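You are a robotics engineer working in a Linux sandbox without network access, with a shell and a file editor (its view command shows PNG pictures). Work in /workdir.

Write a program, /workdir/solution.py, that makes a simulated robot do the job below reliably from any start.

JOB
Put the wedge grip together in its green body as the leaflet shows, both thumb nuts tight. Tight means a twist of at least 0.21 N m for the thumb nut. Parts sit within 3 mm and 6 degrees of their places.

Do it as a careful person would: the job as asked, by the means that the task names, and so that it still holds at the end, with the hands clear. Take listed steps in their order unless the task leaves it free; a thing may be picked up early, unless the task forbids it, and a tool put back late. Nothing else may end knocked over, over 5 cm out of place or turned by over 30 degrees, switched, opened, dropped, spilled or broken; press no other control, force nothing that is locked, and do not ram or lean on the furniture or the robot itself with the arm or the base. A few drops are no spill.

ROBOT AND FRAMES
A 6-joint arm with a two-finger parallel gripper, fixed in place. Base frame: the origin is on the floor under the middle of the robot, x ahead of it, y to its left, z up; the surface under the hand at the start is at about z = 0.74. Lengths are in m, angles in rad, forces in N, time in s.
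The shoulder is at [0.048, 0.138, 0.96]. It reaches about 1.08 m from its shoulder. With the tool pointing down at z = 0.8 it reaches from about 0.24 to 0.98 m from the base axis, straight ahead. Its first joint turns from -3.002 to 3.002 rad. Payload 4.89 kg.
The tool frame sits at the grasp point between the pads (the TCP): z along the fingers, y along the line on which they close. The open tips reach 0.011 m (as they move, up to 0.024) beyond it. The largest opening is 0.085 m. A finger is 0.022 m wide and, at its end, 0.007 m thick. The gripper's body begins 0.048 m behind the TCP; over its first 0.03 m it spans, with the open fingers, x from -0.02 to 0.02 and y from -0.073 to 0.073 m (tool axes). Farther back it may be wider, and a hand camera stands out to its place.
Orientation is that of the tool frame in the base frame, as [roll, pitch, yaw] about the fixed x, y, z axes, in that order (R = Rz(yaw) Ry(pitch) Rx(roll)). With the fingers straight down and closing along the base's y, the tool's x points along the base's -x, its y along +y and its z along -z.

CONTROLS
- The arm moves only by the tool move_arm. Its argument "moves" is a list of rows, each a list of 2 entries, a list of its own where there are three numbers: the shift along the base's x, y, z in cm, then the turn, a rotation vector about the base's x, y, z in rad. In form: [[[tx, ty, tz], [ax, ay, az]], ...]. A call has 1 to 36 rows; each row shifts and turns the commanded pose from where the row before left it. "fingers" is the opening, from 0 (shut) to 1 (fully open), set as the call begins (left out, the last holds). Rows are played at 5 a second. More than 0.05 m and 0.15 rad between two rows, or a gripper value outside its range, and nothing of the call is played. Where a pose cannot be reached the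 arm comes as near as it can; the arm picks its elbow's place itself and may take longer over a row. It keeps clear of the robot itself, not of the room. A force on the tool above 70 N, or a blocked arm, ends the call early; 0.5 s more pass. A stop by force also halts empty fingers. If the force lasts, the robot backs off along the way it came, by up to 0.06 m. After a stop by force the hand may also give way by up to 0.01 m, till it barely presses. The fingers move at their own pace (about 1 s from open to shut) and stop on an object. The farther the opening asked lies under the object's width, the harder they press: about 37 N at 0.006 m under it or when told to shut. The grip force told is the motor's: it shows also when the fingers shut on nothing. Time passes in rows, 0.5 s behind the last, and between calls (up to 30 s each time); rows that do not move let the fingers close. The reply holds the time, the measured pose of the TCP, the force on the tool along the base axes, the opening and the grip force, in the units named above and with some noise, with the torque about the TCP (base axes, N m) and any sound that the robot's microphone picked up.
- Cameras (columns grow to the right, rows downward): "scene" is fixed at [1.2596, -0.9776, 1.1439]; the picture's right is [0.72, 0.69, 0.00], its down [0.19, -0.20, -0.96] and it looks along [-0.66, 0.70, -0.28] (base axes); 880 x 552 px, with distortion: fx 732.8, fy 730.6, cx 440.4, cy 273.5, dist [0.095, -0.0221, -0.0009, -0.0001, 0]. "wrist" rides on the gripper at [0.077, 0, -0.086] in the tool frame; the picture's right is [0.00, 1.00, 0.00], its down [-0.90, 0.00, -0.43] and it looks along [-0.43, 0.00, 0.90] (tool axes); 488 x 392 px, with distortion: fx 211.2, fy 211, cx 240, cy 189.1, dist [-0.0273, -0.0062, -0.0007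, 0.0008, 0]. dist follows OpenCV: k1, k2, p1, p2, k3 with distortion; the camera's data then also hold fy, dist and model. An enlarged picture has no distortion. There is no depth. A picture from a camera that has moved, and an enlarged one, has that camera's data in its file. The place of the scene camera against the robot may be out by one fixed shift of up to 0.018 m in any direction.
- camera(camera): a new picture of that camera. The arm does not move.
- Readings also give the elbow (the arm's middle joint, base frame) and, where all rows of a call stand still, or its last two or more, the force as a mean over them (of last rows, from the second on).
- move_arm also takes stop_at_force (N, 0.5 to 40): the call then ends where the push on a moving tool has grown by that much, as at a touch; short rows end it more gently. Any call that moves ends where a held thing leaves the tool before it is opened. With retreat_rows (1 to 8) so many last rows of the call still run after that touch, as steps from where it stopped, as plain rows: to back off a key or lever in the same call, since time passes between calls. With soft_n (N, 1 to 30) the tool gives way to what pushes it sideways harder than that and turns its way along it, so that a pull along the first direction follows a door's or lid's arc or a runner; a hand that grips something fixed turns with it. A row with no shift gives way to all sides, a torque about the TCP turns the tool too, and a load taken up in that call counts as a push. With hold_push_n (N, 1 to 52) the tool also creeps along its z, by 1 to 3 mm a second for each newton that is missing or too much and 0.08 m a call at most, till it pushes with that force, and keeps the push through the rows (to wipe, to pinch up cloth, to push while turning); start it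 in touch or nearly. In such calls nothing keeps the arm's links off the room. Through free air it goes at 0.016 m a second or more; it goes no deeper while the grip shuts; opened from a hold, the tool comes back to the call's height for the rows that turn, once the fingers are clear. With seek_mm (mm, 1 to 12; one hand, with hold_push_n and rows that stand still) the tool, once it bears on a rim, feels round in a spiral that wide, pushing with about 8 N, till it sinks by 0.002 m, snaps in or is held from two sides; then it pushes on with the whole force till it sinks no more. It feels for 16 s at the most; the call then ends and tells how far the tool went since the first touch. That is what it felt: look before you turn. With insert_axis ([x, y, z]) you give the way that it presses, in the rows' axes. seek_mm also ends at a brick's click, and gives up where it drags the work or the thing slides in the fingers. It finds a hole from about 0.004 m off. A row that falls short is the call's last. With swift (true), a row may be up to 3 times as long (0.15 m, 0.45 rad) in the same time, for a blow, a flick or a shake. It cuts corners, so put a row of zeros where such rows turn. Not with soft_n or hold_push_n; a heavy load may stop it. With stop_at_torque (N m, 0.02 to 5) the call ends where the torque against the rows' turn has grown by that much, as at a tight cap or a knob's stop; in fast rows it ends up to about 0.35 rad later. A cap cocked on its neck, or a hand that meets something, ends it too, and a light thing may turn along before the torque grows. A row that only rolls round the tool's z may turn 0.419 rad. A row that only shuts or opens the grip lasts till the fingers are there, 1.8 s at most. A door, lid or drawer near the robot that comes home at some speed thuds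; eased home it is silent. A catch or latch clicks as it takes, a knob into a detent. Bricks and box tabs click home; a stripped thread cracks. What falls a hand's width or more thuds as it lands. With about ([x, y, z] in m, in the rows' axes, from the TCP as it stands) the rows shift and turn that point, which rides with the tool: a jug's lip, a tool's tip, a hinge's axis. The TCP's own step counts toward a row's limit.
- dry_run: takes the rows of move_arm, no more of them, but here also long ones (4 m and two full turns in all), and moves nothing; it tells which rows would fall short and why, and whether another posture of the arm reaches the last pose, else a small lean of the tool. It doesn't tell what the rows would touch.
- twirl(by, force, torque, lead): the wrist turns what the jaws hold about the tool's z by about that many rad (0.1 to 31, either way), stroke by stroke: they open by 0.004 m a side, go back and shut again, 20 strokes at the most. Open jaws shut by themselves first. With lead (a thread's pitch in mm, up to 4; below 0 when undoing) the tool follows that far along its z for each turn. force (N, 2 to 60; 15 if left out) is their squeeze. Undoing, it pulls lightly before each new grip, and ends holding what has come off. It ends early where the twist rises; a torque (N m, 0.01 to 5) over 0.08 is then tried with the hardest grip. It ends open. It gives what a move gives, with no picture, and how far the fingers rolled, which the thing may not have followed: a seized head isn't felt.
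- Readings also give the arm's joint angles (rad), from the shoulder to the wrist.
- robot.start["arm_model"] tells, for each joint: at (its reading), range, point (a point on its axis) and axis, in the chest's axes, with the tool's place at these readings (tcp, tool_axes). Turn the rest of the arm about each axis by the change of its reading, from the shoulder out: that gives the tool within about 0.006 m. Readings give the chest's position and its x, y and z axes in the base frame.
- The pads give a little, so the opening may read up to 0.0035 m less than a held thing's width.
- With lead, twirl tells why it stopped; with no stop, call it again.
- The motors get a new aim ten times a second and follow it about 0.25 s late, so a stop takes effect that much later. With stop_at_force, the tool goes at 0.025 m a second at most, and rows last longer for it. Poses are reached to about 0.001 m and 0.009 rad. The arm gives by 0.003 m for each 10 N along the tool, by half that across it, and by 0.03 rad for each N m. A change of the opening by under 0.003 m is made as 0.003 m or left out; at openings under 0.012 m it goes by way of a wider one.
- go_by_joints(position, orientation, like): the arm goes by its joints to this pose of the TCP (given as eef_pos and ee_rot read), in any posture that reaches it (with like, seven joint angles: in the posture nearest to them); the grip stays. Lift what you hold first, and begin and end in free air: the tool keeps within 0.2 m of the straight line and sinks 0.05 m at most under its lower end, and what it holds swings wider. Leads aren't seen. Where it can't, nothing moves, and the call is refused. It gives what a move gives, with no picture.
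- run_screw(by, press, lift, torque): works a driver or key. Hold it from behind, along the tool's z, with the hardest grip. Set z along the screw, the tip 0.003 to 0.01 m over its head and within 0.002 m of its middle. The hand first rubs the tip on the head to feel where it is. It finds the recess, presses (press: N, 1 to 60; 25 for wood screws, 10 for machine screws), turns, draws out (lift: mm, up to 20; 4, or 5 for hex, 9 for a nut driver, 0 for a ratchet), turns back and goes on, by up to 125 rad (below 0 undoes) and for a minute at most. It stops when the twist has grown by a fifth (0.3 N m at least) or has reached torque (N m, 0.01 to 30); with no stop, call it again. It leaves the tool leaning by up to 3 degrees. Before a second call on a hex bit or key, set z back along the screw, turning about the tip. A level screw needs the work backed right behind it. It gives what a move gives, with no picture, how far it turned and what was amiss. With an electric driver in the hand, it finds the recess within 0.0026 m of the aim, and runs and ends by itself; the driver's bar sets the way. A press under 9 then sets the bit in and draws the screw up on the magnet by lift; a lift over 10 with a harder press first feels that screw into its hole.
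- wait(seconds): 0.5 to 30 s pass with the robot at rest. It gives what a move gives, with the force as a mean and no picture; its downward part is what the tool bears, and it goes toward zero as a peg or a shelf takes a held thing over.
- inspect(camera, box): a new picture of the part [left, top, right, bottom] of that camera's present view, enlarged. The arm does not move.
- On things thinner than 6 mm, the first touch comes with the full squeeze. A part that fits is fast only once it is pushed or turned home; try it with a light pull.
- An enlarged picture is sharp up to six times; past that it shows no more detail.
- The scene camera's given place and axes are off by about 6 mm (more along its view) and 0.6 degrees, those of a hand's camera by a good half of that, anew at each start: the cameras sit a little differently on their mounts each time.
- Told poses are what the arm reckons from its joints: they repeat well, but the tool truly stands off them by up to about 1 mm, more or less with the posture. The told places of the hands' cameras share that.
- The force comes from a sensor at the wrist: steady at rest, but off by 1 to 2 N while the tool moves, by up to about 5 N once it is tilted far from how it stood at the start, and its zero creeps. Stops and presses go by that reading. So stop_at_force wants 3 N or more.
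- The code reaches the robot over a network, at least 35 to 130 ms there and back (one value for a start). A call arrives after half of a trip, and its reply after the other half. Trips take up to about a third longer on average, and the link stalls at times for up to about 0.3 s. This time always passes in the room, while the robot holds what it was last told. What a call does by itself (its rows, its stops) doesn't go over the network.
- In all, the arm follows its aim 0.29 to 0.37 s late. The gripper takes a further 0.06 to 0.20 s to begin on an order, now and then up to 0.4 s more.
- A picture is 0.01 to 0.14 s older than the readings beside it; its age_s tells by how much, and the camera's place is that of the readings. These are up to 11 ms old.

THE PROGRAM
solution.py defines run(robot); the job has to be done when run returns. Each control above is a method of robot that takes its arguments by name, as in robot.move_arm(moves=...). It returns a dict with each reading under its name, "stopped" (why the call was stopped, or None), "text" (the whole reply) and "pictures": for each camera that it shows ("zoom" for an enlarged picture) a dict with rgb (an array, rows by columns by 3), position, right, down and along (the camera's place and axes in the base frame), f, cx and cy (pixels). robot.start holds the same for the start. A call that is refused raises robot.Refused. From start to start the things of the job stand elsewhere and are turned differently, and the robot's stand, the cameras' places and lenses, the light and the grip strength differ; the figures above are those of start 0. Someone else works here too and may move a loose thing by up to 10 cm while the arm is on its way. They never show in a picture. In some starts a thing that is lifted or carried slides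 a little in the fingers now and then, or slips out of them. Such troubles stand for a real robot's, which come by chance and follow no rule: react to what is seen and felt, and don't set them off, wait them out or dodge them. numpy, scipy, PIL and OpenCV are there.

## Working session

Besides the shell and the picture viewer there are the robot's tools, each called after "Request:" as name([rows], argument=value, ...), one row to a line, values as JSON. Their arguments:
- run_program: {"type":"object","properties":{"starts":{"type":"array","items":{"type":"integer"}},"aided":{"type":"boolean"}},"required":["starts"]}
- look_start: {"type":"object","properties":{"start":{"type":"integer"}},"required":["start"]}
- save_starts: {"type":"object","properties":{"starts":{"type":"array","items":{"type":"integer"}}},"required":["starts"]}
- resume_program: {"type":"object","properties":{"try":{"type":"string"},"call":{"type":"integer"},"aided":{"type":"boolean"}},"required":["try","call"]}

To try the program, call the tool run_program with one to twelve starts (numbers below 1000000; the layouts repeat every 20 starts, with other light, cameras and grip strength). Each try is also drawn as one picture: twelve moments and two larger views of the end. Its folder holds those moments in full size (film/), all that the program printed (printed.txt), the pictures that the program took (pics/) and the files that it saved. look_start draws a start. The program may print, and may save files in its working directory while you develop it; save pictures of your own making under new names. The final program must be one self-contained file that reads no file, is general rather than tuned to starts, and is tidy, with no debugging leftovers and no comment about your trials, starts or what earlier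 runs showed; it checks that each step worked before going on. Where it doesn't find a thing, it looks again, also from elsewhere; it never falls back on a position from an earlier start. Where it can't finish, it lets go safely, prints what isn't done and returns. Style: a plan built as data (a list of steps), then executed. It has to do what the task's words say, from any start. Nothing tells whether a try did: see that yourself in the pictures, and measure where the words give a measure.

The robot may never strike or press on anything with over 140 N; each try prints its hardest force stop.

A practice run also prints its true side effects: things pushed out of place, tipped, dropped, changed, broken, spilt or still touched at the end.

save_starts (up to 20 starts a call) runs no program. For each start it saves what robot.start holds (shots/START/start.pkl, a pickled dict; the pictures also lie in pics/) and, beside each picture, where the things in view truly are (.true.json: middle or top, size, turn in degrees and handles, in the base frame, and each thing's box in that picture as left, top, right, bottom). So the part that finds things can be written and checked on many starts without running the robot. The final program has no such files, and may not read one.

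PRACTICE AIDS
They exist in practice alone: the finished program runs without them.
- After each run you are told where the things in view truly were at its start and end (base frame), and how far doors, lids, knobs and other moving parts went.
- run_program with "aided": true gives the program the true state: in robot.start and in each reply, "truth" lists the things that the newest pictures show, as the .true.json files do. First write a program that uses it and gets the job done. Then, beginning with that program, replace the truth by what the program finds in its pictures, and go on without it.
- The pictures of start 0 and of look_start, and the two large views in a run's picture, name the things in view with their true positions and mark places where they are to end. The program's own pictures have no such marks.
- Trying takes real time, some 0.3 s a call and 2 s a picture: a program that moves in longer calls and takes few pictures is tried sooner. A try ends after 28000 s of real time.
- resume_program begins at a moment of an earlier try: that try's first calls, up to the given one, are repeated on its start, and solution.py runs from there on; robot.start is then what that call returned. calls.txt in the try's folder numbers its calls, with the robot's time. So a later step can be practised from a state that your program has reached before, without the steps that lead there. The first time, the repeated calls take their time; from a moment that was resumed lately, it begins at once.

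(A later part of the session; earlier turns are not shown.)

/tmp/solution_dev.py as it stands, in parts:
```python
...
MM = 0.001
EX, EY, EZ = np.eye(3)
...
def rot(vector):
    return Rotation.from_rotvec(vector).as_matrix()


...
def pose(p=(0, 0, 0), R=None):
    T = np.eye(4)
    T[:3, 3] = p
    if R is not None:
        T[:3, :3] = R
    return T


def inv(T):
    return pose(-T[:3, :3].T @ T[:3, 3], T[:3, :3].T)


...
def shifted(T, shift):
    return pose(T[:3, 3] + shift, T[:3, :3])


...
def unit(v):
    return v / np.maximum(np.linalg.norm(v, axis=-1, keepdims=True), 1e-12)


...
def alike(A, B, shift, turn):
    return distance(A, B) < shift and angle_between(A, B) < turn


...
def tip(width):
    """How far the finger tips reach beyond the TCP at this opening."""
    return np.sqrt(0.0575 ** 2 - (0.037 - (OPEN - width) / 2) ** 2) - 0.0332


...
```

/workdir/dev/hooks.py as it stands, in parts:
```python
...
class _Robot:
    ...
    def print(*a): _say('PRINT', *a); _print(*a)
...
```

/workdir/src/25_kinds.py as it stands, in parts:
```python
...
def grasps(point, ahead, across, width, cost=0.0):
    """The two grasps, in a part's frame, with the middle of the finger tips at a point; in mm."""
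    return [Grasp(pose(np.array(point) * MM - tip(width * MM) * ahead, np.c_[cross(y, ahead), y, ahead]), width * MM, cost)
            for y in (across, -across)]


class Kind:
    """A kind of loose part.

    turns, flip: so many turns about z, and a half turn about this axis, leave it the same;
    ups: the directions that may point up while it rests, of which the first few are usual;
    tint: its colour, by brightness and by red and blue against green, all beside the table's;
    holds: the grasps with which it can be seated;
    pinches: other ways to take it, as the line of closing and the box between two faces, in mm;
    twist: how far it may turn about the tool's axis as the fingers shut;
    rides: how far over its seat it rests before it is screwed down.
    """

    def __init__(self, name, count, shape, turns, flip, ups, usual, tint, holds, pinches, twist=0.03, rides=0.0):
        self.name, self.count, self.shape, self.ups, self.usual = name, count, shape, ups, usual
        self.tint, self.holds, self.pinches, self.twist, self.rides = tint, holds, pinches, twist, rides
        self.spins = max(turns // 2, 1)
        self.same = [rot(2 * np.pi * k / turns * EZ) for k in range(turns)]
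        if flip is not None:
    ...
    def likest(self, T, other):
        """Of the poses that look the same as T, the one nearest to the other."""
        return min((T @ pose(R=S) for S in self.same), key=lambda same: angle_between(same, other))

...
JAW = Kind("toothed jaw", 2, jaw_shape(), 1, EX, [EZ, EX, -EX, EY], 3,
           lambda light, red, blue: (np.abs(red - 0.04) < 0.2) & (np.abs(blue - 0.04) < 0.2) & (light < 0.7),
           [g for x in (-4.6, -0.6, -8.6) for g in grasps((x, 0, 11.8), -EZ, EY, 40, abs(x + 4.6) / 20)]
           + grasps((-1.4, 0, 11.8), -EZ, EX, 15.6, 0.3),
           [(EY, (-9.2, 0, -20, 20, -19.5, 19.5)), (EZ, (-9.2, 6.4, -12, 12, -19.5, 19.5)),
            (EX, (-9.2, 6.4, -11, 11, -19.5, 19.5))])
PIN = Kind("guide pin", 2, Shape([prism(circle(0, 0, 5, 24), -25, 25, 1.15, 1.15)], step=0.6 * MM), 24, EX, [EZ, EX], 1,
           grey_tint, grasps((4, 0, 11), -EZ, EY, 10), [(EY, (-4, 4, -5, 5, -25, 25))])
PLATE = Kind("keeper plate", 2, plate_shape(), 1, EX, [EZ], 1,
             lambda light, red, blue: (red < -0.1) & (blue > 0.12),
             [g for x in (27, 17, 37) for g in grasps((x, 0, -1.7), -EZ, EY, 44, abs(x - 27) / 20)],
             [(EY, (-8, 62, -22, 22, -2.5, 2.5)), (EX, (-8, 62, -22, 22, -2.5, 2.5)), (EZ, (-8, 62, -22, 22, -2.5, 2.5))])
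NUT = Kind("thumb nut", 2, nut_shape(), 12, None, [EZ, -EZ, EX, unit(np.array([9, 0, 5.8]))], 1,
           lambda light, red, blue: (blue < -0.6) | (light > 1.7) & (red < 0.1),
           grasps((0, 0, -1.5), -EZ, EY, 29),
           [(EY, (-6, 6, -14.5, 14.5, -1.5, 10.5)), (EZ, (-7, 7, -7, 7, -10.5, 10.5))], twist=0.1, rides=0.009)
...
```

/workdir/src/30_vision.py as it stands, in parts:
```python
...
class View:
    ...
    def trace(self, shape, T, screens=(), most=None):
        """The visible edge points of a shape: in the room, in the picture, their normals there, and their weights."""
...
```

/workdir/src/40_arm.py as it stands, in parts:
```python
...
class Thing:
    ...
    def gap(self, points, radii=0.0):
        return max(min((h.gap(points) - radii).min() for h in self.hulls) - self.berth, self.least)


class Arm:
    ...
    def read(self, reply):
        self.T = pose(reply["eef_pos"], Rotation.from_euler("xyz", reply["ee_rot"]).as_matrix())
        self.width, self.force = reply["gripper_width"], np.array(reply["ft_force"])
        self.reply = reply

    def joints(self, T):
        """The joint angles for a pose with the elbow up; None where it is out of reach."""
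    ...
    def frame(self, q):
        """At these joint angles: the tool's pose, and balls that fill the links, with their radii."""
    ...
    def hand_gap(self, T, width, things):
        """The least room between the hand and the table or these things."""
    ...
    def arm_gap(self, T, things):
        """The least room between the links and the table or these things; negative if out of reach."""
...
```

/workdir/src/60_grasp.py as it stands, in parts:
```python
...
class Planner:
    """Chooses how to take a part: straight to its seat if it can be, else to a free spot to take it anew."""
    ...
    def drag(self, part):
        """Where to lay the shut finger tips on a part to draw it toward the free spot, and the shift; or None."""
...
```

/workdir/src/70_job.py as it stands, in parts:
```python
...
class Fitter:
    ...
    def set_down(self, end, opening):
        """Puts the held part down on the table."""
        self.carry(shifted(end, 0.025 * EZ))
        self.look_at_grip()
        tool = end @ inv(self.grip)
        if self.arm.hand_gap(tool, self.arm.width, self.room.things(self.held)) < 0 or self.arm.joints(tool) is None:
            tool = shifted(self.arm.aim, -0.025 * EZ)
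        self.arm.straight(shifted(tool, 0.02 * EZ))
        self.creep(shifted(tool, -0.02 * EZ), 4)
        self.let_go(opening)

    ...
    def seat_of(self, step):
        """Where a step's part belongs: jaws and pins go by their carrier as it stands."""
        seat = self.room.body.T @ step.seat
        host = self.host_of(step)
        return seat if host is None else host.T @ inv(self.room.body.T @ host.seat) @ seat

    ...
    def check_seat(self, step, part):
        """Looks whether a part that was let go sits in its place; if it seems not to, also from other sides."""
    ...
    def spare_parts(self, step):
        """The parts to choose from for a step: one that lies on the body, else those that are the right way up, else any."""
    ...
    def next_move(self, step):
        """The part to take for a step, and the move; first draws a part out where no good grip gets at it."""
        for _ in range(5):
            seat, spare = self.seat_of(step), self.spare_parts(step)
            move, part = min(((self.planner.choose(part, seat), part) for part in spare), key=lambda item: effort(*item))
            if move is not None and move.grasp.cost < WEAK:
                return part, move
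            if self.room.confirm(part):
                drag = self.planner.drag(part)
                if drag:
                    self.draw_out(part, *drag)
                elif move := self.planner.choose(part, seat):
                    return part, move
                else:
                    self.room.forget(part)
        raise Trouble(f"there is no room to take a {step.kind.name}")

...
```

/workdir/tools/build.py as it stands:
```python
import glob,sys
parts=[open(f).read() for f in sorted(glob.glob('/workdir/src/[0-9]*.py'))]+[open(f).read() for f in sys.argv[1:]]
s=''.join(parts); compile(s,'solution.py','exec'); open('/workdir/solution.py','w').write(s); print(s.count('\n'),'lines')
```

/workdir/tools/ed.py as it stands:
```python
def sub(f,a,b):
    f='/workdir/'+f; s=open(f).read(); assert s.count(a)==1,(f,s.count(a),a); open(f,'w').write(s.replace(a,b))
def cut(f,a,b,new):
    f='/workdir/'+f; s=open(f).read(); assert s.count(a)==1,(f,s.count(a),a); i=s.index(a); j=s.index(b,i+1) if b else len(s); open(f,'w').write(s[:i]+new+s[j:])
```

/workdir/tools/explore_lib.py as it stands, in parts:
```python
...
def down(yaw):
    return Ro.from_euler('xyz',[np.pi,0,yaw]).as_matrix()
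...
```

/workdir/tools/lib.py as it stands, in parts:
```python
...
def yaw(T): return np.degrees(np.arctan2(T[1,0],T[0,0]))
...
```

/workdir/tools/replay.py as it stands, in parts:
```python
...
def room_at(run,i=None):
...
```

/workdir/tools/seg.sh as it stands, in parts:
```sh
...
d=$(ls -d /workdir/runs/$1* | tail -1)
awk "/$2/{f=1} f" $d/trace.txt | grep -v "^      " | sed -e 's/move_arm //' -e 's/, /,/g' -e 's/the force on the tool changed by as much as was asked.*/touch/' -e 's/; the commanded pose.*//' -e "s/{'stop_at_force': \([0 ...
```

```bash
cd /workdir && awk '/STEP right jaw carrier/{f=1} /STEP left toothed jaw/{f=0} f' runs/029_start18/trace.txt | grep -v "^      " | grep -v -E "reckon_body|^    #.*move_arm [0-9]+  t" | sed -e 's/ body \[.*//' -e 's/, /,/g' -e 's/stopped in row//' -e 's/; the commanded.*//' -e "s/'stop_at_force': //" | cut -c1-165 | awk '/STEP left jaw carrier/{g=1} /STEP right toothed/{g=0} !g' | grep -v "'fingers'" | head -100
```

```text
STEP right jaw carrier # 61
  choose [0.7s #61] cost 0.36 seats False w 60 open 74 rel 74 pick [630.2,-73.9,765.1][180.0,-15.0,165.9] end [656.5,482.8,765.0][-180.0,-15.0,-98.4]
  examine [0.0s #63] True jaw carrier [632.2,-74.9,756.5][-0.0,-0.0,-14.2] views [36] [0.87] err[-0.1,-0.6,-0.5] yaw -14.0 tilt 0
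  examine [0.1s #66] True jaw carrier [632.5,-74.0,756.5][0.0,0.0,-14.3] views [36,37] [0.72,0.82] err[0.3,0.3,-0.5] yaw -14.0 tilt 0
    #68 move_arm 16 {6} t 123.9 [630.1,-73.3,764.8] F [-0.7,-0.4,1.3] w 0.0743 0.0 
  reach_round [0.3s #68] cost 0.36 seats False w 60 open 74 rel 74 pick [630.2,-73.4,765.1][180.0,-15.0,165.7] end [656.5,482.8,765.0][-180.0,-15.0,-98.4]
    #70 move_arm 12 {18} t 129.8 [630.8,-72.3,804.0] F [-0.3,-0.6,-3.2] w 0.0601 38.6 
  set_down TROUBLE the arm was stopped on its way ( 28: the held thing left the tool
PRINT right jaw carrier: the arm was stopped on its way ( 28: the held thing left the tool
    #73 move_arm 12 {10} t 138.9 [655.1,483.4,807.5] F [0.1,-0.2,0.2] w 0.0 31.6  4: the held thing left the tool
  search [12.8s #86] pics 48
  recover [12.8s #86] 
  choose [0.0s #86] cost 0.62 seats True w 32 open 46 rel 37 pick [673.1,461.2,789.1][180.0,-0.0,143.1] end [590.0,348.2,804.2][179.9,-0.0,-149.1]
  examine [0.1s #88] True jaw carrier [671.4,465.5,756.5][-0.0,-0.0,67.1] views [48] [0.9] err[-0.5,1.1,-0.5] yaw 67.0 tilt 0
  examine [0.1s #91] True jaw carrier [671.6,464.9,756.5][0.0,-0.0,67.1] views [48,49] [0.59,0.93] err[-0.3,0.5,-0.5] yaw 67.0 tilt 0
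    #93 move_arm 17 {6} t 176.2 [673.0,461.1,787.3] F [-0.5,-0.4,0.5] w 0.0461 0.1 
  reach_round [0.4s #93] cost 0.62 seats True w 32 open 46 rel 37 pick [673.2,460.8,788.4][-180.0,-0.0,142.9] end [590.0,348.2,804.2][179.9,-0.0,-149.1]
    #95 move_arm 12 {18} t 181.0 [673.2,460.3,827.4] F [-1.0,-0.3,0.6] w 0.0 4.3  12: the held thing left the tool
PRINT right jaw carrier: the jaw carrier has left the fingers
    #97 move_arm 12 {10} t 185.5 [672.7,460.3,866.8] F [-0.4,-0.4,0.3] w 0.0 31.3 
  search [10.5s #110] pics 60
  recover [10.5s #110] 
  choose [0.0s #110] cost 0.63 seats True w 32 open 46 rel 37 pick [674.9,460.7,788.8][-180.0,-0.0,133.8] end [590.0,348.2,804.2][179.9,-0.0,-149.1]
  examine [0.1s #112] True jaw carrier [674.8,465.0,756.5][-0.0,0.0,58.1] views [60] [0.89] err[0.3,0.4,-0.5] yaw 58.0 tilt 0
  examine [0.1s #115] True jaw carrier [674.1,464.8,756.5][0.0,-0.0,57.7] views [60,61] [0.54,0.94] err[-0.4,0.2,-0.5] yaw 58.0 tilt 0
    #117 move_arm 17 {6} t 217.7 [674.8,460.8,787.3] F [-0.6,-0.5,0.5] w 0.0461 0.1 
  reach_round [0.4s #117] cost 0.63 seats True w 32 open 46 rel 37 pick [674.9,460.5,788.4][-180.0,-0.0,133.6] end [590.0,348.2,804.2][179.9,-0.0,-149.1]
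    #119 move_arm 12 {18} t 223.1 [675.7,460.6,827.1] F [-0.2,-0.1,-4.1] w 0.0321 38.6 
  look_at_grip [0.4s #123] grip [3.4,2.6,30.9][180.0,0.0,76.3] views [63,64] [0.9,0.84] err[0.1,0.7,-0.2] yaw 135.0 tilt 0
  look_at_grip [0.4s #127] grip [3.2,2.5,30.6][179.8,-0.0,76.3] views [66,67] [0.89,0.8] err[0.4,0.9,-1.0] yaw 135.0 tilt 0
    #129 move_arm 11 {8} t 234.5 [590.2,348.3,806.7] F [0.4,0.0,-3.5] w 0.0316 39.5  11: the force on the tool changed by as much as was asked
    #130 move_arm 3 {14} t 235.8 [590.2,348.4,806.6] F [-3.2,-1.5,8.2] w 0.0316 39.1 
    #131 move_arm 11 {25} t 238.7 [590.3,348.2,839.0] F [-0.2,-1.0,-3.6] w 0.0316 38.5 
  look_at_grip [0.3s #134] grip [3.5,1.6,31.0][177.7,-0.5,79.4] views [69,70] [0.87,0.85] err[0.7,0.7,-1.0] yaw 132.0 tilt 3
  look_at_grip [0.3s #138] grip [3.8,2.0,31.0][177.6,-0.6,79.3] views [72,73] [0.89,0.81] err[-0.3,0.1,-0.4] yaw 135.0 tilt 0
    #140 move_arm 11 {8} t 245.2 [591.3,349.5,803.7] F [-1.2,-1.2,2.9] w 0.0316 38.7 
  insert [2.0s #140] height 0.6
    #142 move_arm 8 {12} t 249.9 [591.2,350.4,826.5] F [-0.5,-0.7,0.7] w 0.0368 0.0 
  SEAT right jaw carrier off [-0.4,-0.4,-0.0] deg 0.2 views [74,75] err[0.1,0.6,-0.7] yaw 135.0 tilt 0
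STEP right toothed jaw # 188
  choose [0.1s #188] cost 0.75 seats True w 40 open 54 rel 48 pick [923.7,98.3,800.7][180.0,-0.0,-176.0] end [600.8,333.9,813.2][-179.9,0.1,-45.2]
  choose [0.1s #188] cost 0.57 seats True w 40 open 54 rel 48 pick [789.3,33.9,800.8][180.0,-0.0,112.2] end [600.8,333.9,813.2][-179.9,0.1,-45.2]
  examine [0.1s #190] True toothed jaw [791.3,30.6,765.8][-0.0,-0.0,-68.1] views [98] [0.86] err[0.8,0.9,-1.3] yaw -68.0 tilt 0
  examine [0.1s #193] True toothed jaw [791.4,29.0,765.8][-0.0,0.0,-67.8] views [98,99] [0.28,0.83] err[0.8,-0.7,-1.2] yaw -68.0 tilt 0
    #195 move_arm 17 {6} t 319.1 [789.4,33.6,799.1] F [-0.5,-0.4,1.3] w 0.0545 0.1 
  reach_round [0.4s #195] cost 0.57 seats True w 40 open 54 rel 48 pick [789.6,33.3,800.0][-180.0,-0.0,112.2] end [600.8,333.9,813.2][-179.9,0.1,-45.2]
    #197 move_arm 12 {18} t 324.7 [789.7,33.7,838.8] F [-1.1,-0.3,-1.0] w 0.04 38.0 
  look_at_grip [0.3s #202] grip [-4.6,0.4,32.0][180.0,0.2,-179.5] views [101,102] [0.8,0.8] err[-0.5,0.5,-0.2] yaw 135.0 tilt 0
  look_at_grip [0.4s #206] grip [-4.8,0.1,32.2][-180.0,0.0,-179.6] views [104,105] [0.83,0.83] err[-0.7,0.7,-1.0] yaw 135.0 tilt 0
    #208 move_arm 10 {8} t 342.0 [600.4,333.6,812.7] F [-0.7,0.2,1.5] w 0.04 38.0  10: the force on the tool changed by as much as was asked
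    #209 move_arm 2 {14} t 343.1 [600.4,333.6,812.7] F [-2.3,-0.9,8.3] w 0.04 38.2 
    #210 move_arm 10 {25} t 345.8 [600.5,333.6,842.7] F [-0.6,-0.5,-1.2] w 0.04 38.2 
  look_at_grip [0.4s #213] grip [-4.4,0.2,32.4][-180.0,-0.0,-179.7] views [107,108] [0.82,0.81] err[-0.7,0.6,-0.7] yaw 135.0 tilt 0
  look_at_grip [0.4s #217] grip [-4.3,0.1,32.3][-179.9,0.1,-179.7] views [110,111] [0.82,0.82] err[-0.6,0.6,-0.1] yaw 135.0 tilt 0
  look_at_grip [0.4s #221] grip [-4.6,0.3,32.3][-179.9,0.1,-179.7] views [113,114] [0.83,0.84] err[-0.8,0.7,-0.5] yaw 135.0 tilt 0
    #223 move_arm 10 {8} t 354.4 [600.8,334.0,812.9] F [-2.4,-0.9,5.1] w 0.04 37.9 
    #224 move_arm 2 {14} t 355.5 [600.8,333.9,812.9] F [-4.4,-2.1,14.1] w 0.04 38.1 
    #225 move_arm 4 {'hold_push_n': 10,'seek_mm': 3} t 372.4 [599.6,333.3,813.0] F [1.9,-0.4,7.0] w 0.04 38.4  the tool went since the first touch: [-0.0013,-0.0005,
    #226 move_arm 9 {25} t 374.9 [598.6,333.6,840.9] F [-0.1,0.1,-1.3] w 0.04 38.2 
  look_at_grip [0.4s #229] grip [-4.6,0.4,32.3][-179.8,0.5,-179.9] views [116,117] [0.82,0.79] err[-0.5,0.7,-0.5] yaw 135.0 tilt 1
  look_at_grip [0.4s #233] grip [-4.6,0.2,32.2][-179.9,0.4,-179.9] views [119,120] [0.83,0.81] err[-0.9,0.7,-0.0] yaw 135.0 tilt 0
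  look_at_grip [0.4s #237] grip [-4.8,0.4,32.4][-179.8,0.5,-179.9] views [122,123] [0.82,0.82] err[-0.8,0.6,-0.6] yaw 135.0 tilt 0
  look_at_grip [0.4s #241] grip [-4.6,0.3,32.0][-179.8,0.4,-180.0] views [125,126] [0.82,0.83] err[-0.6,0.4,0.2] yaw 135.0 tilt 0
    #243 move_arm 10 {8} t 385.6 [598.5,333.7,812.9] F [-0.2,-0.1,1.9] w 0.04 38.3  10: the force on the tool changed by as much as was asked
    #244 move_arm 2 {14} t 386.7 [598.6,333.7,812.8] F [-1.2,-0.4,7.7] w 0.04 38.4 
    #245 move_arm 4 {'hold_push_n': 10,'seek_mm': 3} t 392.6 [601.9,336.0,813.2] F [1.5,-1.2,0.6] w 0.04 38.0  4: it sank and bears again,or is held from two sides
    #246 move_arm 9 {25} t 395.1 [601.0,335.5,843.5] F [0.0,-0.4,-1.2] w 0.04 37.9 
  look_at_grip [0.4s #249] grip [-4.8,0.2,32.2][-179.8,0.2,-179.9] views [128,129] [0.82,0.84] err[-0.3,0.5,-0.7] yaw 135.0 tilt 0
  look_at_grip [0.4s #253] grip [-4.8,-0.0,32.2][-179.8,0.3,-179.9] views [131,132] [0.82,0.84] err[-0.5,0.7,-0.6] yaw 135.0 tilt 0
    #255 move_arm 10 {8} t 400.3 [598.9,333.5,841.7] F [0.1,0.1,0.8] w 0.04 38.5  3: the force on the tool changed by as much as was asked
    #256 move_arm 10 {14} t 401.6 [598.9,333.3,841.5] F [-0.2,-0.3,1.2] w 0.04 37.4  4: the force on the tool changed by as much as was asked
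    #257 move_arm 4 {'hold_push_n': 10,'seek_mm': 3} t 410.8 [601.9,334.0,812.8] F [-0.8,-0.4,2.4] w 0.04 37.9  4: it sank and bears again,or is held from two sides
    #258 move_arm 9 {25} t 413.3 [601.9,333.8,844.6] F [0.2,0.1,-1.1] w 0.04 37.6 
  insert TROUBLE the toothed jaw does not go into its seat
PRINT right toothed jaw: the toothed jaw does not go into its seat
    #260 move_arm 7 {18} t 416.7 [601.6,333.6,864.1] F [-0.5,0.0,-1.1] w 0.04 38.2 
  look_at_grip [0.4s #263] grip [-4.2,0.4,31.7][-179.7,0.7,-179.9] views [133,134] [0.73,0.83] err[-0.1,0.3,-0.3] yaw 135.0 tilt 0
    #265 move_arm 12 {4} t 423.4 [659.5,486.5,791.0] F [-0.3,-0.2,0.7] w 0.04 38.1  8: the force on the tool changed by as much as was asked
    #267 move_arm 8 {12} t 427.4 [658.4,486.4,816.1] F [0.0,0.1,0.8] w 0.0545 0.1 
  set_down [0.5s #268] 
  recover [0.5s #268] 
  choose [0.1s #268] cost 0.75 seats True w 40 open 54 rel 48 pick [923.7,98.3,800.7][180.0,-0.0,-176.0] end [598.8,333.7,813.5][180.0,-0.0,-45.6]
  choose [0.2s #268] cost 0.56 seats True w 40 open 54 rel 48 pick [659.9,485.8,793.6][179.9,-0.1,134.7] end [598.8,333.7,813.5][-180.0,0.0,134.4]
  examine [0.0s #270] True toothed jaw [656.6,489.5,759.0][-0.0,-0.0,134.5] views [135] [0.89] err[-0.4,0.6,-0.0] yaw 135.0 tilt 0
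  examine [0.1s #272] True toothed jaw [657.0,489.4,759.0][0.0,-0.0,134.7] views [135,136] [0.81,0.89] err[-0.0,0.4,-0.0] yaw 135.0 tilt 0
    #274 move_arm 17 {6} t 442.4 [660.7,485.4,793.3] F [-0.3,-0.1,0.9] w 0.0545 0.1 
  reach_round [0.4s #274] cost 0.56 seats True w 40 open 54 rel 48 pick [660.2,486.1,793.3][-180.0,-0.0,134.7] end [598.8,333.7,813.5][-180.0,0.0,134.4]
    #276 move_arm 12 {18} t 448.0 [660.5,485.5,832.7] F [-0.1,-0.2,-0.6] w 0.04 38.0 
  look_at_grip [0.4s #280] grip [5.2,0.1,34.6][-180.0,1.1,0.3] views [138,139] [0.8,0.65] err[0.5,0.2,-0.4] yaw 134.0 tilt 0
  look_at_grip [0.4s #284] grip [5.3,-0.0,34.8][-180.0,0.7,0.1] views [141,142] [0.75,0.81] err[0.3,0.8,-0.9] yaw 135.0 tilt 1
    #286 move_arm 10 {8} t 456.0 [600.5,332.2,844.0] F [-0.6,-0.2,1.1] w 0.04 38.1  4: the force on the tool changed by as much as was asked
    #287 move_arm 10 {14} t 457.3 [600.4,332.1,843.8] F [-0.4,-0.5,1.3] w 0.04 38.0  4: the force on the tool changed by as much as was asked
    #288 move_arm 2 {25} t 458.4 [600.6,332.1,846.4] F [-0.7,0.2,-0.8] w 0.04 37.5 
  look_at_grip [0.4s #291] grip [5.7,-0.1,34.7][-179.8,2.1,0.1] views [144,145] [0.71,0.7] err[-0.1,-0.1,-0.4] yaw 134.0 tilt 0
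  look_at_grip [0.4s #295] grip [5.7,-0.1,34.4][-179.8,1.9,0.2] views [147,148] [0.73,0.75] err[0.4,0.7,-0.8] yaw 134.0 tilt 1
  look_at_grip [0.4s #299] grip [5.7,-0.3,34.4][-179.8,2.0,0.1] views [150,151] [0.71,0.76] err[0.4,0.6,-0.4] yaw 134.0 tilt 1
    #301 move_arm 10 {8} t 466.9 [600.9,334.3,813.5] F [-1.1,-1.2,4.4] w 0.04 37.7 
  insert [3.0s #301] height -0.1
    #303 move_arm 8 {12} t 471.2 [600.0,334.4,836.6] F [-0.5,-0.8,0.2] w 0.0484 0.0 
  SEAT right toothed jaw off [-1.0,-1.5,-0.0] deg 0.2 views [152,153] err[0.7,0.2,-0.1] yaw 135.0 tilt 0
```

```bash
cd /workdir && export OMP_NUM_THREADS=1 && cat > /tmp/e.py <<'E'
exec(open('/workdir/tools/ed.py').read())
f='src/25_kinds.py'
sub(f,'rides: how far over its seat it rests before it is screwed down.','rides: how far over its seat it may still be when it is let go or screwed down.')
sub(f,'''           [g for x in (-4.6, -0.6, -8.6) for g in grasps((x, 0, 11.8), -EZ, EY, 40, abs(x + 4.6) / 20)]
           + grasps((-1.4, 0, 11.8), -EZ, EX, 15.6, 0.3),''','''           [g for x in (-4.6, -0.6, -8.6) for g in grasps((x, 0, 12.2), -EZ, EY, 40, abs(x + 4.6) / 20)]
           + grasps((-1.4, 0, 12.2), -EZ, EX, 15.6, 0.3),''')
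sub(f,'''(EX, (-9.2, 6.4, -11, 11, -19.5, 19.5))])''','''(EX, (-9.2, 6.4, -11, 11, -19.5, 19.5))], rides=0.002)''')
sub(f,'''[(EY, (-4, 4, -5, 5, -25, 25))])''','''[(EY, (-4, 4, -5, 5, -25, 25))], rides=0.002)''')
sub(f,'''             [(EY, (-8, 62, -22, 22, -2.5, 2.5)), (EX, (-8, 62, -22, 22, -2.5, 2.5)), (EZ, (-8, 62, -22, 22, -2.5, 2.5))])''',
 '''             [(across, (-8, 62, -22, 22, -2.5, 2.5)) for across in (EY, EX, EZ)], rides=0.0015)''')
f='src/70_job.py'
sub(f,'''            tool = end @ inv(self.grip)
            if arm.hand_gap(tool, arm.width, room.things(part)) < -1.2 * MM or tool[2, 2] > -0.96 or arm.joints(tool) is None:
''','''            tool = shifted(end, min(part.kind.rides, 1.5 * MM) * EZ) @ inv(self.grip)
            if arm.hand_gap(tool, arm.width, room.things(part)) < -1.2 * MM or tool[2, 2] > -0.96 or arm.joints(tool) is None:
''')
sub(f,'''        for _ in range(5):
            (part, move), seat = self.next_move(step), self.seat_of(step)
''','''        for _ in range(5):
            seat = self.seat_of(step)
            for part in self.spare_parts(step):
                if not step.torque and alike(part.kind.likest(part.T, seat), seat, 1.5 * MM, 0.05):
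                    return self.check_seat(step, part)
            part, move = self.next_move(step)
''')
E
python /tmp/e.py; cat > /tmp/a.py <<'E'
exec(open('/workdir/tools/replay.py').read())
L,room,i=room_at('029_start11',164); arm=room.arm; pl=Planner(arm,room)
part=[p for p in room.parts if p.kind is JAW and p.seat is None][0]
print(part.middle,arm.foot,pl.drag(part))
things=room.things(part)
# the farthest the tips get at z=.757 toward the part
way=unit((part.middle-arm.foot)*[1,1,0]); out=np.arctan2(way[1],way[0])
best=[]
for swing in (-.5,-.25,0,.25,.5):
  for tilt in (.5,.6,.7,.8,.9,1.0):
    R=rot((out+swing)*EZ)@rot((np.pi-tilt)*EY)
    for r in np.arange(1.1,0.9,-.002):
        p=arm.foot*[1,1,0]+r*way+[0,0,.757]
        tool=pose(p-R@(0.011,0,tip(0)),R)
        if arm.arm_gap(tool,things)>0.002 and arm.hand_gap(tool,0,things)>0.002: best.append((round(r,3),swing,tilt)); break
print(sorted(best)[::-1][:5], np.linalg.norm((part.middle-arm.foot)[:2]))
E
python /tmp/a.py
```

```text
[1.0918 0.283  0.7485] [ 0.0598 -0.0001  0.9599] None
[(np.float64(0.996), 0, 0.7), (np.float64(0.994), 0.25, 0.8), (np.float64(0.994), 0.25, 0.7), (np.float64(0.992), 0, 0.6), (np.float64(0.99), 0.25, 0.6)] 1.0701588832828262
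```

```bash
cd /workdir && cat > /tmp/a.py <<'E'
import pickle,glob,re,numpy as np
for r in ['011_start7','012_start0','014_start1','015_start6','015_start8','023_start11','025_start7','029_start11']:
    t=open(f'/workdir/runs/{r}/trace.txt').read().split('\n')
    i=next(i for i,l in enumerate(t) if 'examine' in l and ' False ' in l and any('was not where' in m for m in t[i:i+400]))
    print(r,[l[:110] for l in t if l.startswith('PRINT') and 'not where' in l][:1], re.sub(r'\s+',' ',t[i])[:170])
E
python /tmp/a.py
```

```text
011_start7 []  examine [0.4s #323] False thumb nut [588.8, 233.3, 758.1][-0.0, -0.5, 4.9] views [142, 143] [0.93, 0.41] err[0.8, 0.3, 0.1] yaw -11.0 tilt 0
012_start0 ['PRINT pusher block: the pusher block was not where it had been seen']  examine [1.8s #50] False pusher block [537.9, -658.4, 757.0][-0.0, 0.0, 16.9] views [28] [0.02] err[-51.1, -13.4, 0.0] yaw 17.0 tilt 0
014_start1 ['PRINT pusher block: the pusher block was not where it had been seen']  examine [2.2s #56] False pusher block [808.0, -61.4, 795.5][91.0, -78.1, 60.6] views [29, 30, 31] [0.12, 0.71, 0.23] err[-28.0, 22.6, 38.5] yaw -31.0 tilt 0
015_start6 ['PRINT pusher block: the pusher block was not where it had been seen']  examine [1.8s #44] False pusher block [346.6, -551.3, 756.7][0.0, 0.0, 84.7] views [27, 28] [0.77, -0.2] err[-46.4, 70.7, -0.3] yaw 84.0 tilt 0
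015_start8 ['PRINT left thumb nut: the thumb nut was not where it had been seen']  examine [0.5s #391] False thumb nut [644.3, 124.5, 757.5][0.0, -0.0, 1.5] views [161, 162] [0.89, -0.19] err[68.3, 14.5, -0.5] yaw -177.0 tilt 0
023_start11 ['PRINT right jaw carrier: the jaw carrier was not where it had been seen']  examine [1.9s #64] False jaw carrier [738.9, 58.5, 757.4][0.0, -0.0, 62.6] views [35, 36] [0.92, 0.0] err[74.2, -55.0, 0.4] yaw 78.0 tilt 0
025_start7 ['PRINT left toothed jaw: the toothed jaw was not where it had been seen']  examine [1.0s #419] False toothed jaw [593.8, -211.1, 759.8][90.0, -0.0, -149.2] views [147] [0.08] err[0.0, -21.4, -50.2] yaw -128.0 tilt 180
029_start11 ['PRINT right toothed jaw: the toothed jaw was not where it had been seen']  examine [6.2s #228] False toothed jaw [512.3, 587.8, 769.5][85.1, -4.9, 41.3] views [106] [-0.04] err[-121.8, 145.9, -9.6] yaw 134.0 tilt 0
```

```bash
cd /workdir && cat > /tmp/cfg.py <<'E'
SEED=2
WHERE=lambda step,n: None if n>0 else "near" if step.kind is PIN else "seat" if step.kind in (PLATE,NUT) else None
E
python tools/build.py dev/hooks.py /tmp/cfg.py dev/faults.py
```

```text
2174 lines
```

Request:
run_program(starts=[13,3], aided=true)

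```text
start 13: the program ran to its end; ended at 1464 s after 651 calls; force stops 0; side effects: none; picture: runs/030_start13/film.png
truly, at the start (base frame, m): pusher block middle [0.871, 0.231, 0.765], turned -22.0 degrees; jaw carrier middle [0.807, 0.152, 0.765], turned -45.0 degrees; toothed jaw middle [0.588, -0.022, 0.759], turned 179.0 degrees; jaw carrier middle [0.725, 0.234, 0.765], turned 135.0 degrees; toothed jaw middle [0.822, 0.038, 0.759], turned -2.0 degrees; guide pin middle [0.392, 0.456, 0.773], turned 135.0 degrees; keeper plate middle [0.507, 0.585, 0.76], turned -45.0 degrees; guide pin middle [0.35, 0.499, 0.773], turned 135.0 degrees; keeper plate middle [0.455, 0.532, 0.76], turned 135.0 degrees; thumb nut middle [0.382, 0.635, 0.758], turned -96.0 degrees; thumb nut middle [0.357, 0.591, 0.758], turned 135.0 degrees; wedge grip leaflet middle [0.422, 0.198, 0.873], turned 135.0 degrees; jaw board middle [0.774, 0.202, 0.744], turned 135.0 degrees
truly, at the end (base frame, m): pusher block middle [0.579, 0.367, 0.773], turned -45.0 degrees; jaw carrier middle [0.633, 0.371, 0.773], turned -45.0 degrees; toothed jaw middle [0.618, 0.386, 0.779], turned -45.0 degrees; jaw carrier middle [0.584, 0.42, 0.773], turned 135.0 degrees; toothed jaw middle [0.598, 0.406, 0.779], turned 135.0 degrees; guide pin middle [0.586, 0.419, 0.781], turned 48.0 degrees; keeper plate middle [0.65, 0.354, 0.793], turned -45.0 degrees; guide pin middle [0.631, 0.373, 0.781], turned 20.0 degrees; keeper plate middle [0.567, 0.438, 0.793], turned 135.0 degrees; thumb nut middle [0.663, 0.341, 0.806], turned 122.0 degrees; thumb nut middle [0.553, 0.451, 0.806], turned 66.0 degrees; grip body middle [0.601, 0.389, 0.774], turned 135.0 degrees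; jaw board middle [0.774, 0.202, 0.744], turned 135.0 degrees; wedge grip leaflet middle [0.422, 0.198, 0.873], turned 135.0 degrees; pin board middle [0.414, 0.562, 0.754], turned 135.0 degrees
right guide pin: test drop
left guide pin: test drop
right keeper plate: test drop
left keeper plate: test drop
right thumb nut: the fingers shut to 0.000 m on the thumb nut
right thumb nut: the thumb nut was not where it had been seen
right thumb nut: test drop
left thumb nut: test drop
the wedge grip is together

start 3: the program ran to its end; ended at 4279 s after 1788 calls; force stops 0; side effects: none; picture: runs/030_start3/film.png
truly, at the start (base frame, m): pusher block middle [0.688, 0.195, 0.765], turned 124.0 degrees; jaw carrier middle [0.786, 0.118, 0.765], turned -56.0 degrees; toothed jaw middle [0.576, 0.206, 0.759], turned -139.0 degrees; jaw carrier middle [0.942, 0.171, 0.759], turned 47.0 degrees; toothed jaw middle [0.798, 0.223, 0.767], turned -75.0 degrees; guide pin middle [0.357, 0.421, 0.773], turned 135.0 degrees; keeper plate middle [0.472, 0.55, 0.76], turned -45.0 degrees; guide pin middle [0.315, 0.463, 0.773], turned 135.0 degrees; keeper plate middle [0.419, 0.497, 0.76], turned 135.0 degrees; thumb nut middle [0.394, 0.605, 0.758], turned 116.0 degrees; thumb nut middle [0.33, 0.567, 0.758], turned 91.0 degrees; wedge grip leaflet middle [0.371, 0.171, 0.873], turned 134.0 degrees; grip body middle [0.565, 0.353, 0.774], turned 135.0 degrees; jaw board middle [0.764, 0.172, 0.744], turned 124.0 degrees
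truly, at the end (base frame, m): pusher block middle [0.544, 0.332, 0.773], turned 135.0 degrees; jaw carrier middle [0.598, 0.336, 0.773], turned -45.0 degrees; toothed jaw middle [0.583, 0.35, 0.779], turned -44.0 degrees; jaw carrier middle [0.549, 0.385, 0.773], turned 135.0 degrees; toothed jaw middle [0.563, 0.371, 0.779], turned 135.0 degrees; guide pin middle [0.551, 0.383, 0.781], turned 48.0 degrees; keeper plate middle [0.614, 0.319, 0.793], turned -45.0 degrees; guide pin middle [0.596, 0.338, 0.781], turned 75.0 degrees; keeper plate middle [0.531, 0.402, 0.793], turned 136.0 degrees; thumb nut middle [0.518, 0.416, 0.813], turned -95.0 degrees; thumb nut middle [0.514, 0.407, 0.836], turned -57.0 degrees; yellow duster middle [0.977, 0.009, 0.756], its own corners [[0.96, 0.029, 0.74], [0.888, 0.009, 0.757], [0.979, -0.076, 0.711], [1.046, 0.05, 0.741]], 24% lying open; jaw board middle [0.764, 0.172, 0.744], turned 124.0 degrees
right guide pin: test drop
left guide pin: test drop
right keeper plate: test drop
left keeper plate: test drop
right thumb nut: test drop
right thumb nut: the thumb nut has shifted too far in the fingers
right thumb nut: the thumb nut has shifted too far in the fingers
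right thumb nut: the thumb nut did not come tight
looking at a thumb nut: the camera cannot be brought into view
looking at a thumb nut: the camera cannot be brought into view
looking at a thumb nut: the camera cannot be brought into view
right thumb nut: the thumb nut was not where it had been seen
right thumb nut: the thumb nut has shifted too far in the fingers
right thumb nut: the thumb nut has shifted too far in the fingers
right thumb nut: the thumb nut did not come tight
looking at a thumb nut: the camera cannot be brought into view
looking at a thumb nut: the camera cannot be brought into view
looking at a thumb nut: the camera cannot be brought into view
looking at a thumb nut: the camera cannot be brought into view
right thumb nut: the thumb nut was not where it had been seen
looking at a thumb nut: the camera cannot be brought into view
looking at a thumb nut: the camera cannot be brought into view
looking at a thumb nut: the camera cannot be brought into view
looking at a thumb nut: the camera cannot be brought into view
right thumb nut: the thumb nut was not where it had been seen
looking at a thumb nut: the camera cannot be brought into view
looking at a thumb nut: the camera cannot be brought into view
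right thumb nut: the thumb nut was not where it had been seen
looking at a thumb nut: the camera cannot be brought into view
looking at a thumb nut: the camera cannot be brought into view
looking at a thumb nut: the camera cannot be brought into view
right thumb nut: the thumb nut was not where it had been seen
looking at a thumb nut: the camera cannot be brought into view
looking at a thumb nut: the camera cannot be brought into view
looking at a thumb nut: the camera cannot be brought into view
looking at a thumb nut: the camera cannot be brought into view
looking at a thumb nut: the camera cannot be brought into view
looking at a thumb nut: the camera cannot be brought into view
looking at a thumb nut: the camera cannot be brought into view
looking at a thumb nut: the camera cannot be brought into view
looking at a thumb nut: the camera cannot be brought into view
stopped: no thumb nut is to be found
not done: right thumb nut, left thumb nut
```

```bash
cd /workdir; cat > tools/tr.sh <<'E'
#!/bin/bash
# usage: tr.sh RUN 'from' lines [calls] : compact trace; with a 4th argument also the force-guarded calls
d=$(ls -d /workdir/runs/$1* | tail -1)
pat='^    #'; [ -n "$4" ] && pat="^    #.*(move_arm [0-9]+  t|'fingers')"
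awk "/$2/{f=1} f" $d/trace.txt | grep -v "^      " | grep -v -E "reckon_body|$pat|  confirm |  recover " | sed -e 's/ body \[.*//' -e 's/, /,/g' -e 's/\([1-9][0-9]*\)\.[0-9]\([],]\)/\1\2/g' -e 's/-0\.0\([],]\)/0\1/g' -e 's/stopped in row//' -e 's/; the commanded.*//' -e "s/'stop_at_force': //" -e 's/the force on the tool changed by as much as was asked/touch/' | cut -c1-${W:-150} | head -$3
E
chmod +x tools/tr.sh; tools/tr.sh 030_start3 'STEP right thumb nut' 48 c
```

```text
STEP right thumb nut # 410
  choose [0.6s #410] cost 0.01 seats True w 29 open 43 rel 37 pick [394,605,780][-180,0,-140] end [517,416,829][179,0.1,-165]
  choose [0.6s #410] cost 0.02 seats True w 29 open 43 rel 37 pick [329,567,780][180,0,-76] end [517,416,829][179,0.1,-165]
  examine [0.0s #412] True thumb nut [392,604,758][0.0,0,11] views [182] [0.91] err[-1,-0.4,0.7] yaw 116.0 tilt 0
  examine [0.1s #415] True thumb nut [394,605,758][0.0,0.0,11] views [182,183] [0.35,0.92] err[0,0.2,0.7] yaw 116.0 tilt 0
    #417 move_arm 17 {6} t 732.3 [393,604,780] F [0.2,-0.3,0.2] w 0.0424 0.2 
  reach_round [0.4s #417] cost 0.01 seats True w 29 open 43 rel 37 pick [394,605,780][180,0.0,-138] end [517,416,829][179,0.1,-165]
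    #419 move_arm 12 {18} t 737.8 [393,605,819] F [-0.6,0.2,-1] w 0.0279 32.8 
  look_at_grip [0.3s #423] grip [-0.2,0.2,21][179,0.1,-172] views [185,186] [0.88,0.48] err[0.3,0.5,0.8] yaw 82.0 tilt 0
  look_at_grip [0.3s #427] grip [0.2,0.2,20][179,-0.3,-171] views [188,189] [0.9,0.58] err[-0.1,0.4,1] yaw 82.0 tilt 0
FAULT right thumb nut seat 0
PRINT right thumb nut: test drop
    #433 move_arm 12 {10} t 755.5 [517,416,913] F [-0.2,-0.2,-0.3] w 0.0 26.8 
  examine [0.2s #448] False thumb nut [321,350,757][-42,-48,95] views [200] [0.02] err[-196,-65,-56] yaw 87.0 tilt 0
  examine [3.1s #450] True thumb nut [314,356,757][-5,-60,50] views [201] [0.76] err[-15,-210,-0.7] yaw 91.0 tilt 0
  search [13.3s #450] pics 202
  choose [0.7s #450] cost 0.02 seats True w 29 open 43 rel 37 pick [329,567,780][180,0,-76] end [517,416,829][179,0.1,-165]
  choose [15.3s #450] cost 1.36 seats False w 29 open 43 rel 43 pick [316,359,776][-177,-11,-134] end [653,497,773][-180,-15,-142]
  examine [0.0s #452] True thumb nut [329,567,758][0.0,0.0,15] views [202] [0.93] err[-0.6,0.2,0.7] yaw 91.0 tilt 0
  examine [0.1s #455] True thumb nut [329,567,758][0.0,0.0,15] views [202,203] [0.65,0.92] err[-0.7,0.6,0.7] yaw 91.0 tilt 0
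    #457 move_arm 16 {6} t 817.5 [329,567,781] F [-0.4,-0.1,0.3] w 0.0424 0.0 
  reach_round [0.5s #457] cost 0.02 seats True w 29 open 43 rel 37 pick [329,567,780][180,0.0,-74] end [517,416,829][179,0.1,-165]
    #459 move_arm 12 {18} t 823.0 [329,567,820] F [-0.5,-0.1,-1] w 0.0276 32.8 
  look_at_grip [0.3s #463] grip [-0.6,0.0,22][-179,0,0.2] views [205,206] [0.19,0.18] err[7,2,-2] yaw -16.0 tilt 48
  look_at_grip [0.3s #467] grip [2,0.1,25][-179,-15,-1] views [208,209] [0.47,0.32] err[4,1,-7] yaw -24.0 tilt 59
  look_at_grip [0.3s #471] grip [-0.9,0.0,32][-179,-19,-0.7] views [211,212] [0.45,0.51] err[-0.4,0.5,1] yaw 89.0 tilt 0
  insert TROUBLE the thumb nut has shifted too far in the fingers
PRINT right thumb nut: the thumb nut has shifted too far in the fingers
    #473 move_arm 7 {18} t 836.3 [524,417,856] F [0.2,-0.5,-1] w 0.0276 32.1 
  look_at_grip [0.3s #476] grip [-0.9,0.0,32][-179,-19,-0.7] views [213,214] [0.18,0.02] err[2,0.8,-22] yaw -30.0 tilt 65
    #478 move_arm 11 {4} t 844.2 [660,497,766] F [0.7,-0.2,0.5] w 0.0276 32.8  11: touch
    #480 move_arm 8 {12} t 848.3 [668,498,790] F [0.0,-0.5,-0.9] w 0.0416 0.1 
  set_down [0.4s #481] 
  choose [42.5s #481] cost 1.19 seats False w 29 open 43 rel 43 pick [650,494,767][-179,14,75] end [650,494,782][180,15,-142]
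  choose [12.9s #481] cost 1.43 seats False w 29 open 43 rel 43 pick [316,359,776][-177,-11,-134] end [738,408,773][180,-15,164]
  examine [0.2s #483] True thumb nut [646,493,753][0.0,-57,-166] views [215] [0.83] err[0.2,-0.1,0.5] yaw -23.0 tilt 58
  choose [6.3s #483] cost 0.77 seats False w 29 open 43 rel 43 pick [653,495,773][-180,-12,-166] end [637,496,768][180,45,172]
  examine [0.1s #486] True thumb nut [646,494,753][0.0,-57,-166] views [215,216] [0.65,0.85] err[0,0.3,0.5] yaw -23.0 tilt 58
    #489 move_arm 17 {6} t 897.8 [653,496,773] F [0.4,0.0,0.0] w 0.0416 0.1 
  reach_round [6.7s #489] cost 0.77 seats False w 29 open 43 rel 43 pick [653,496,773][-180,-12,-166] end [637,496,768][180,45,172]
    #491 move_arm 12 {18} t 903.1 [652,496,812] F [0.3,0.2,-1] w 0.0276 33.2 
  look_at_grip [0.2s #494] grip [3,0.1,20][-179,46,0.0] views [217,218] [0.89,0.0] err[-0.2,0.6,0.7] yaw -30.0 tilt 1
    #496 move_arm 11 {4} t 912.1 [636,492,780] F [-1,0.8,-0.1] w 0.0276 32.6  9: the arm was blocked (forearm on something outside)
    #498 move_arm 8 {12} t 916.1 [618,494,797] F [-1,0.6,0.4] w 0.0432 0.1 
  set_down [0.3s #499] 
  choose [0.8s #499] cost 0.01 seats True w 29 open 43 rel 37 pick [648,490,786][179,0.8,-157] end [517,415,829][-180,0.1,-165]
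  choose [13.5s #499] cost 1.43 seats False w 29 open 43 rel 43 pick [316,359,776][-177,-11,-134] end [738,408,773][180,-15,164]
  examine [0.2s #501] True thumb nut [655,487,751][0.0,0,-5] views [219] [0.92] err[-0.4,0.5,1] yaw 10.0 tilt 0
```

```bash
cd /workdir && tools/tr.sh 030_start13 'STEP right thumb nut' 50 c | grep -v choose
```

```text
STEP right thumb nut # 481
  examine [0.0s #483] True thumb nut [357,590,757][0,0,0.5] views [207] [0.9] err[0.6,-0.6,-0.6] yaw 135.0 tilt 0
  examine [0.1s #486] True thumb nut [357,591,757][0.0,0,0] views [207,208] [0.43,0.91] err[0.2,0.1,-0.6] yaw 135.0 tilt 0
    #488 move_arm 16 {6} t 879.5 [357,590,779] F [-0.6,0.0,0.1] w 0.0432 0.0 
  reach_round [0.4s #488] cost 0.01 seats True w 29 open 43 rel 37 pick [357,591,779][-180,0.0,-120] end [553,451,828][-180,0,-135]
    #491 move_arm 8 {12} t 886.6 [357,590,804] F [-0.4,-0.1,-0.6] w 0.0428 0.1 
PRINT right thumb nut: the fingers shut to 0.000 m on the thumb nut
  examine [0.2s #494] False thumb nut [357,590,757][0,0,60] views [209] [-0.2] err[-24,-44,-0.6] yaw -96.0 tilt 0
  search [2.1s #506] pics 220
  reach_round TROUBLE the thumb nut was not where it had been seen
PRINT right thumb nut: the thumb nut was not where it had been seen
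  examine [0.0s #508] True thumb nut [424,576,757][0,0.0,-1] views [220] [0.81] err[-0.6,-0.2,-0.6] yaw 134.0 tilt 0
  examine [0.1s #510] True thumb nut [424,577,757][0.0,0,-0.6] views [220,221] [0.34,0.91] err[-0.5,0.7,-0.6] yaw 134.0 tilt 0
    #512 move_arm 16 {6} t 914.9 [424,577,779] F [-0.3,-0.2,0.2] w 0.0428 0.0 
  reach_round [0.4s #512] cost 0.03 seats True w 29 open 43 rel 37 pick [424,577,779][-180,0.0,-60] end [553,451,828][-180,0,-135]
    #514 move_arm 12 {18} t 920.2 [424,577,818] F [-0.5,0.0,-1] w 0.0276 29.6 
  look_at_grip [0.3s #518] grip [0.1,0.4,21][-179,0,173] views [223,224] [0.9,0.77] err[-0.1,0.3,-0.5] yaw 68.0 tilt 1
  look_at_grip [0.3s #522] grip [0.3,0.4,21][-179,0.0,172] views [226,227] [0.89,0.79] err[0.1,0.3,0.3] yaw 68.0 tilt 0
FAULT right thumb nut seat 0
PRINT right thumb nut: test drop
    #528 move_arm 12 {10} t 938.9 [552,452,913] F [-0.3,0.0,-0.7] w 0.0 21.9 
  examine [0.0s #551] True thumb nut [552,451,815][0.4,-0.7,138] views [242] [0.9] err[-0.2,0.3,1] yaw 63.0 tilt 0
  search_on [1.4s #551] pics 243
  search [13.9s #551] pics 243
  examine [0.0s #553] True thumb nut [552,451,814][0.5,-0.7,137] views [243] [0.93] err[-0.1,0.1,0.6] yaw 63.0 tilt 0
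  examine [0.1s #556] True thumb nut [552,451,814][-0.3,0.4,138] views [243,244] [0.49,0.9] err[-0.1,0.7,0.3] yaw 63.0 tilt 0
    #558 move_arm 17 {6} t 997.2 [553,452,835] F [-0.6,-0.4,0.2] w 0.0436 0.1 
  reach_round [0.5s #558] cost 0.01 seats True w 29 open 43 rel 37 pick [552,451,836][-179,0.5,-161] end [552,451,828][-180,0,-134]
    #560 move_arm 12 {18} t 1002.5 [552,451,875] F [-0.3,0.2,-1] w 0.03 29.9 
  look_at_grip [0.3s #564] grip [0.1,0.9,22][179,0.0,0.1] views [246,247] [0.92,0.77] err[-0.8,1,0] yaw 90.0 tilt 0
  look_at_grip [0.3s #568] grip [0.2,0.5,22][179,0,0.2] views [249,250] [0.92,0.77] err[-0.6,1,0.3] yaw 90.0 tilt 0
    #570 move_arm 6 {8} t 1010.6 [553,451,836] F [-0.4,0.1,0.5] w 0.03 29.9  5: touch
  insert [1.0s #570] height 7.5
    #571 twirl 0 {'by': 31,'lead': np.float64(1.25),'torque': 0.3} t 1078.7 [553,451,832] F [-0.6,0.1,-0.4] w 0.0452 0.0  fingers rolled: 18.675 strok
    #572 twirl 0 {'by': 31,'lead': np.float64(1.25),'torque': 0.3} t 1143.9 [552,450,830] F [-0.1,0.0,0.0] w 0.0452 0.0  fingers rolled: 15.708 stroke
    #573 twirl 0 {'by': 31,'lead': np.float64(1.25),'torque': 0.3} t 1180.0 [553,451,829] F [-0.2,-0.1,-0.3] w 0.0452 0.0 the twist at the wrist rose 
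    #574 move_arm 8 {12} t 1182.3 [552,451,855] F [-0.5,0.0,-0.5] w 0.0452 0.1 
  SEAT right thumb nut off [0.1,-0.1,0.0] deg 2.4 views [251,252] err[-0.3,0.8,0.6] yaw 66.0 tilt 0
STEP left thumb nut # 577
  examine [0.0s #579] True thumb nut [382,635,757][0,0,9] views [253] [0.9] err[0.6,0.1,-0.6] yaw -96.0 tilt 0
  examine [0.1s #582] True thumb nut [381,635,757][0.0,0,9] views [253,254] [0.24,0.88] err[-0.6,0.0,-0.6] yaw -96.0 tilt 0
    #585 move_arm 17 {6} t 1201.0 [381,635,778] F [-0.5,-0.4,0.3] w 0.042 0.0 
```

```bash
cd /workdir && export OMP_NUM_THREADS=1 && python tools/show.py 030_start3 190n 200 201 205; cat > /tmp/a.py <<'E'
exec(open('/workdir/tools/replay.py').read())
L,room,i=room_at('030_start3',217); arm=room.arm
T=L[217]['T'].copy(); print(T[:3,3])
for z in (.80,.78,.768):
    T[:3,3]=[.636,.492,z]
    q=arm.joints(T); _,balls,r=arm.frame(q)
    print(z,q.round(2))
    for t in room.things():
        g=np.min([h.gap(balls) for h in t.hulls],0)-r
        if g.min()<.03: print('  ',getattr(getattr(t,'kind',0),'name',len(t.hulls)),g.min().round(4),g.argmin(),balls[g.argmin()])
print(room.leaflet.T[:3,3],yaw(room.leaflet.T),[(t['centre'],t['yaw']) for l in L[150:220] for t in l['truth'] if 'leaflet' in t['name']][-1])
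print([ (t['centre'],t['yaw']) for l in L[220:260] for t in l['truth'] if 'leaflet' in t['name']][:1])
E
python /tmp/a.py; grep -E "#49[3-9] " runs/030_start3/trace.txt | cut -c1-220
```

```text
[0.6376 0.4961 0.7927]
0.8 [0.7  0.88 1.63 3.1  2.12 0.66]
0.78 [0.7  0.92 1.62 3.14 2.12 0.66]
0.768 [0.7  0.94 1.62 3.15 2.12 0.66]
[0.3703 0.1715 0.7405] 134.282643367286 ([0.371, 0.171, 0.873], 134.0)
[([0.371, 0.171, 0.873], 134.0)]
    #495 move_arm 2  t 908.9 [637.8, 495.8, 787.0] F [-2.0, 0.7, 0.3] w 0.0276 32.8 
    #496 move_arm 11 {'stop_at_force': 4} t 912.1 [636.2, 492.0, 780.6] F [-1.8, 0.8, -0.1] w 0.0276 32.6 stopped in row 9: the arm was blocked (forearm on something outside); the commanded pose is now the measured one
    #497 move_arm 3 {'fingers': 0.504} t 913.8 [636.3, 491.9, 780.7] F [-1.8, 0.9, 0.8] w 0.0432 0.1 
    #498 move_arm 8 {'stop_at_force': 12} t 916.1 [618.2, 494.0, 797.9] F [-1.9, 0.6, 0.4] w 0.0432 0.1 
    #499 move_arm 3  t 917.5 [596.2, 496.8, 818.1] F [-2.1, 0.7, 0.6] w 0.0432 0.1 
```

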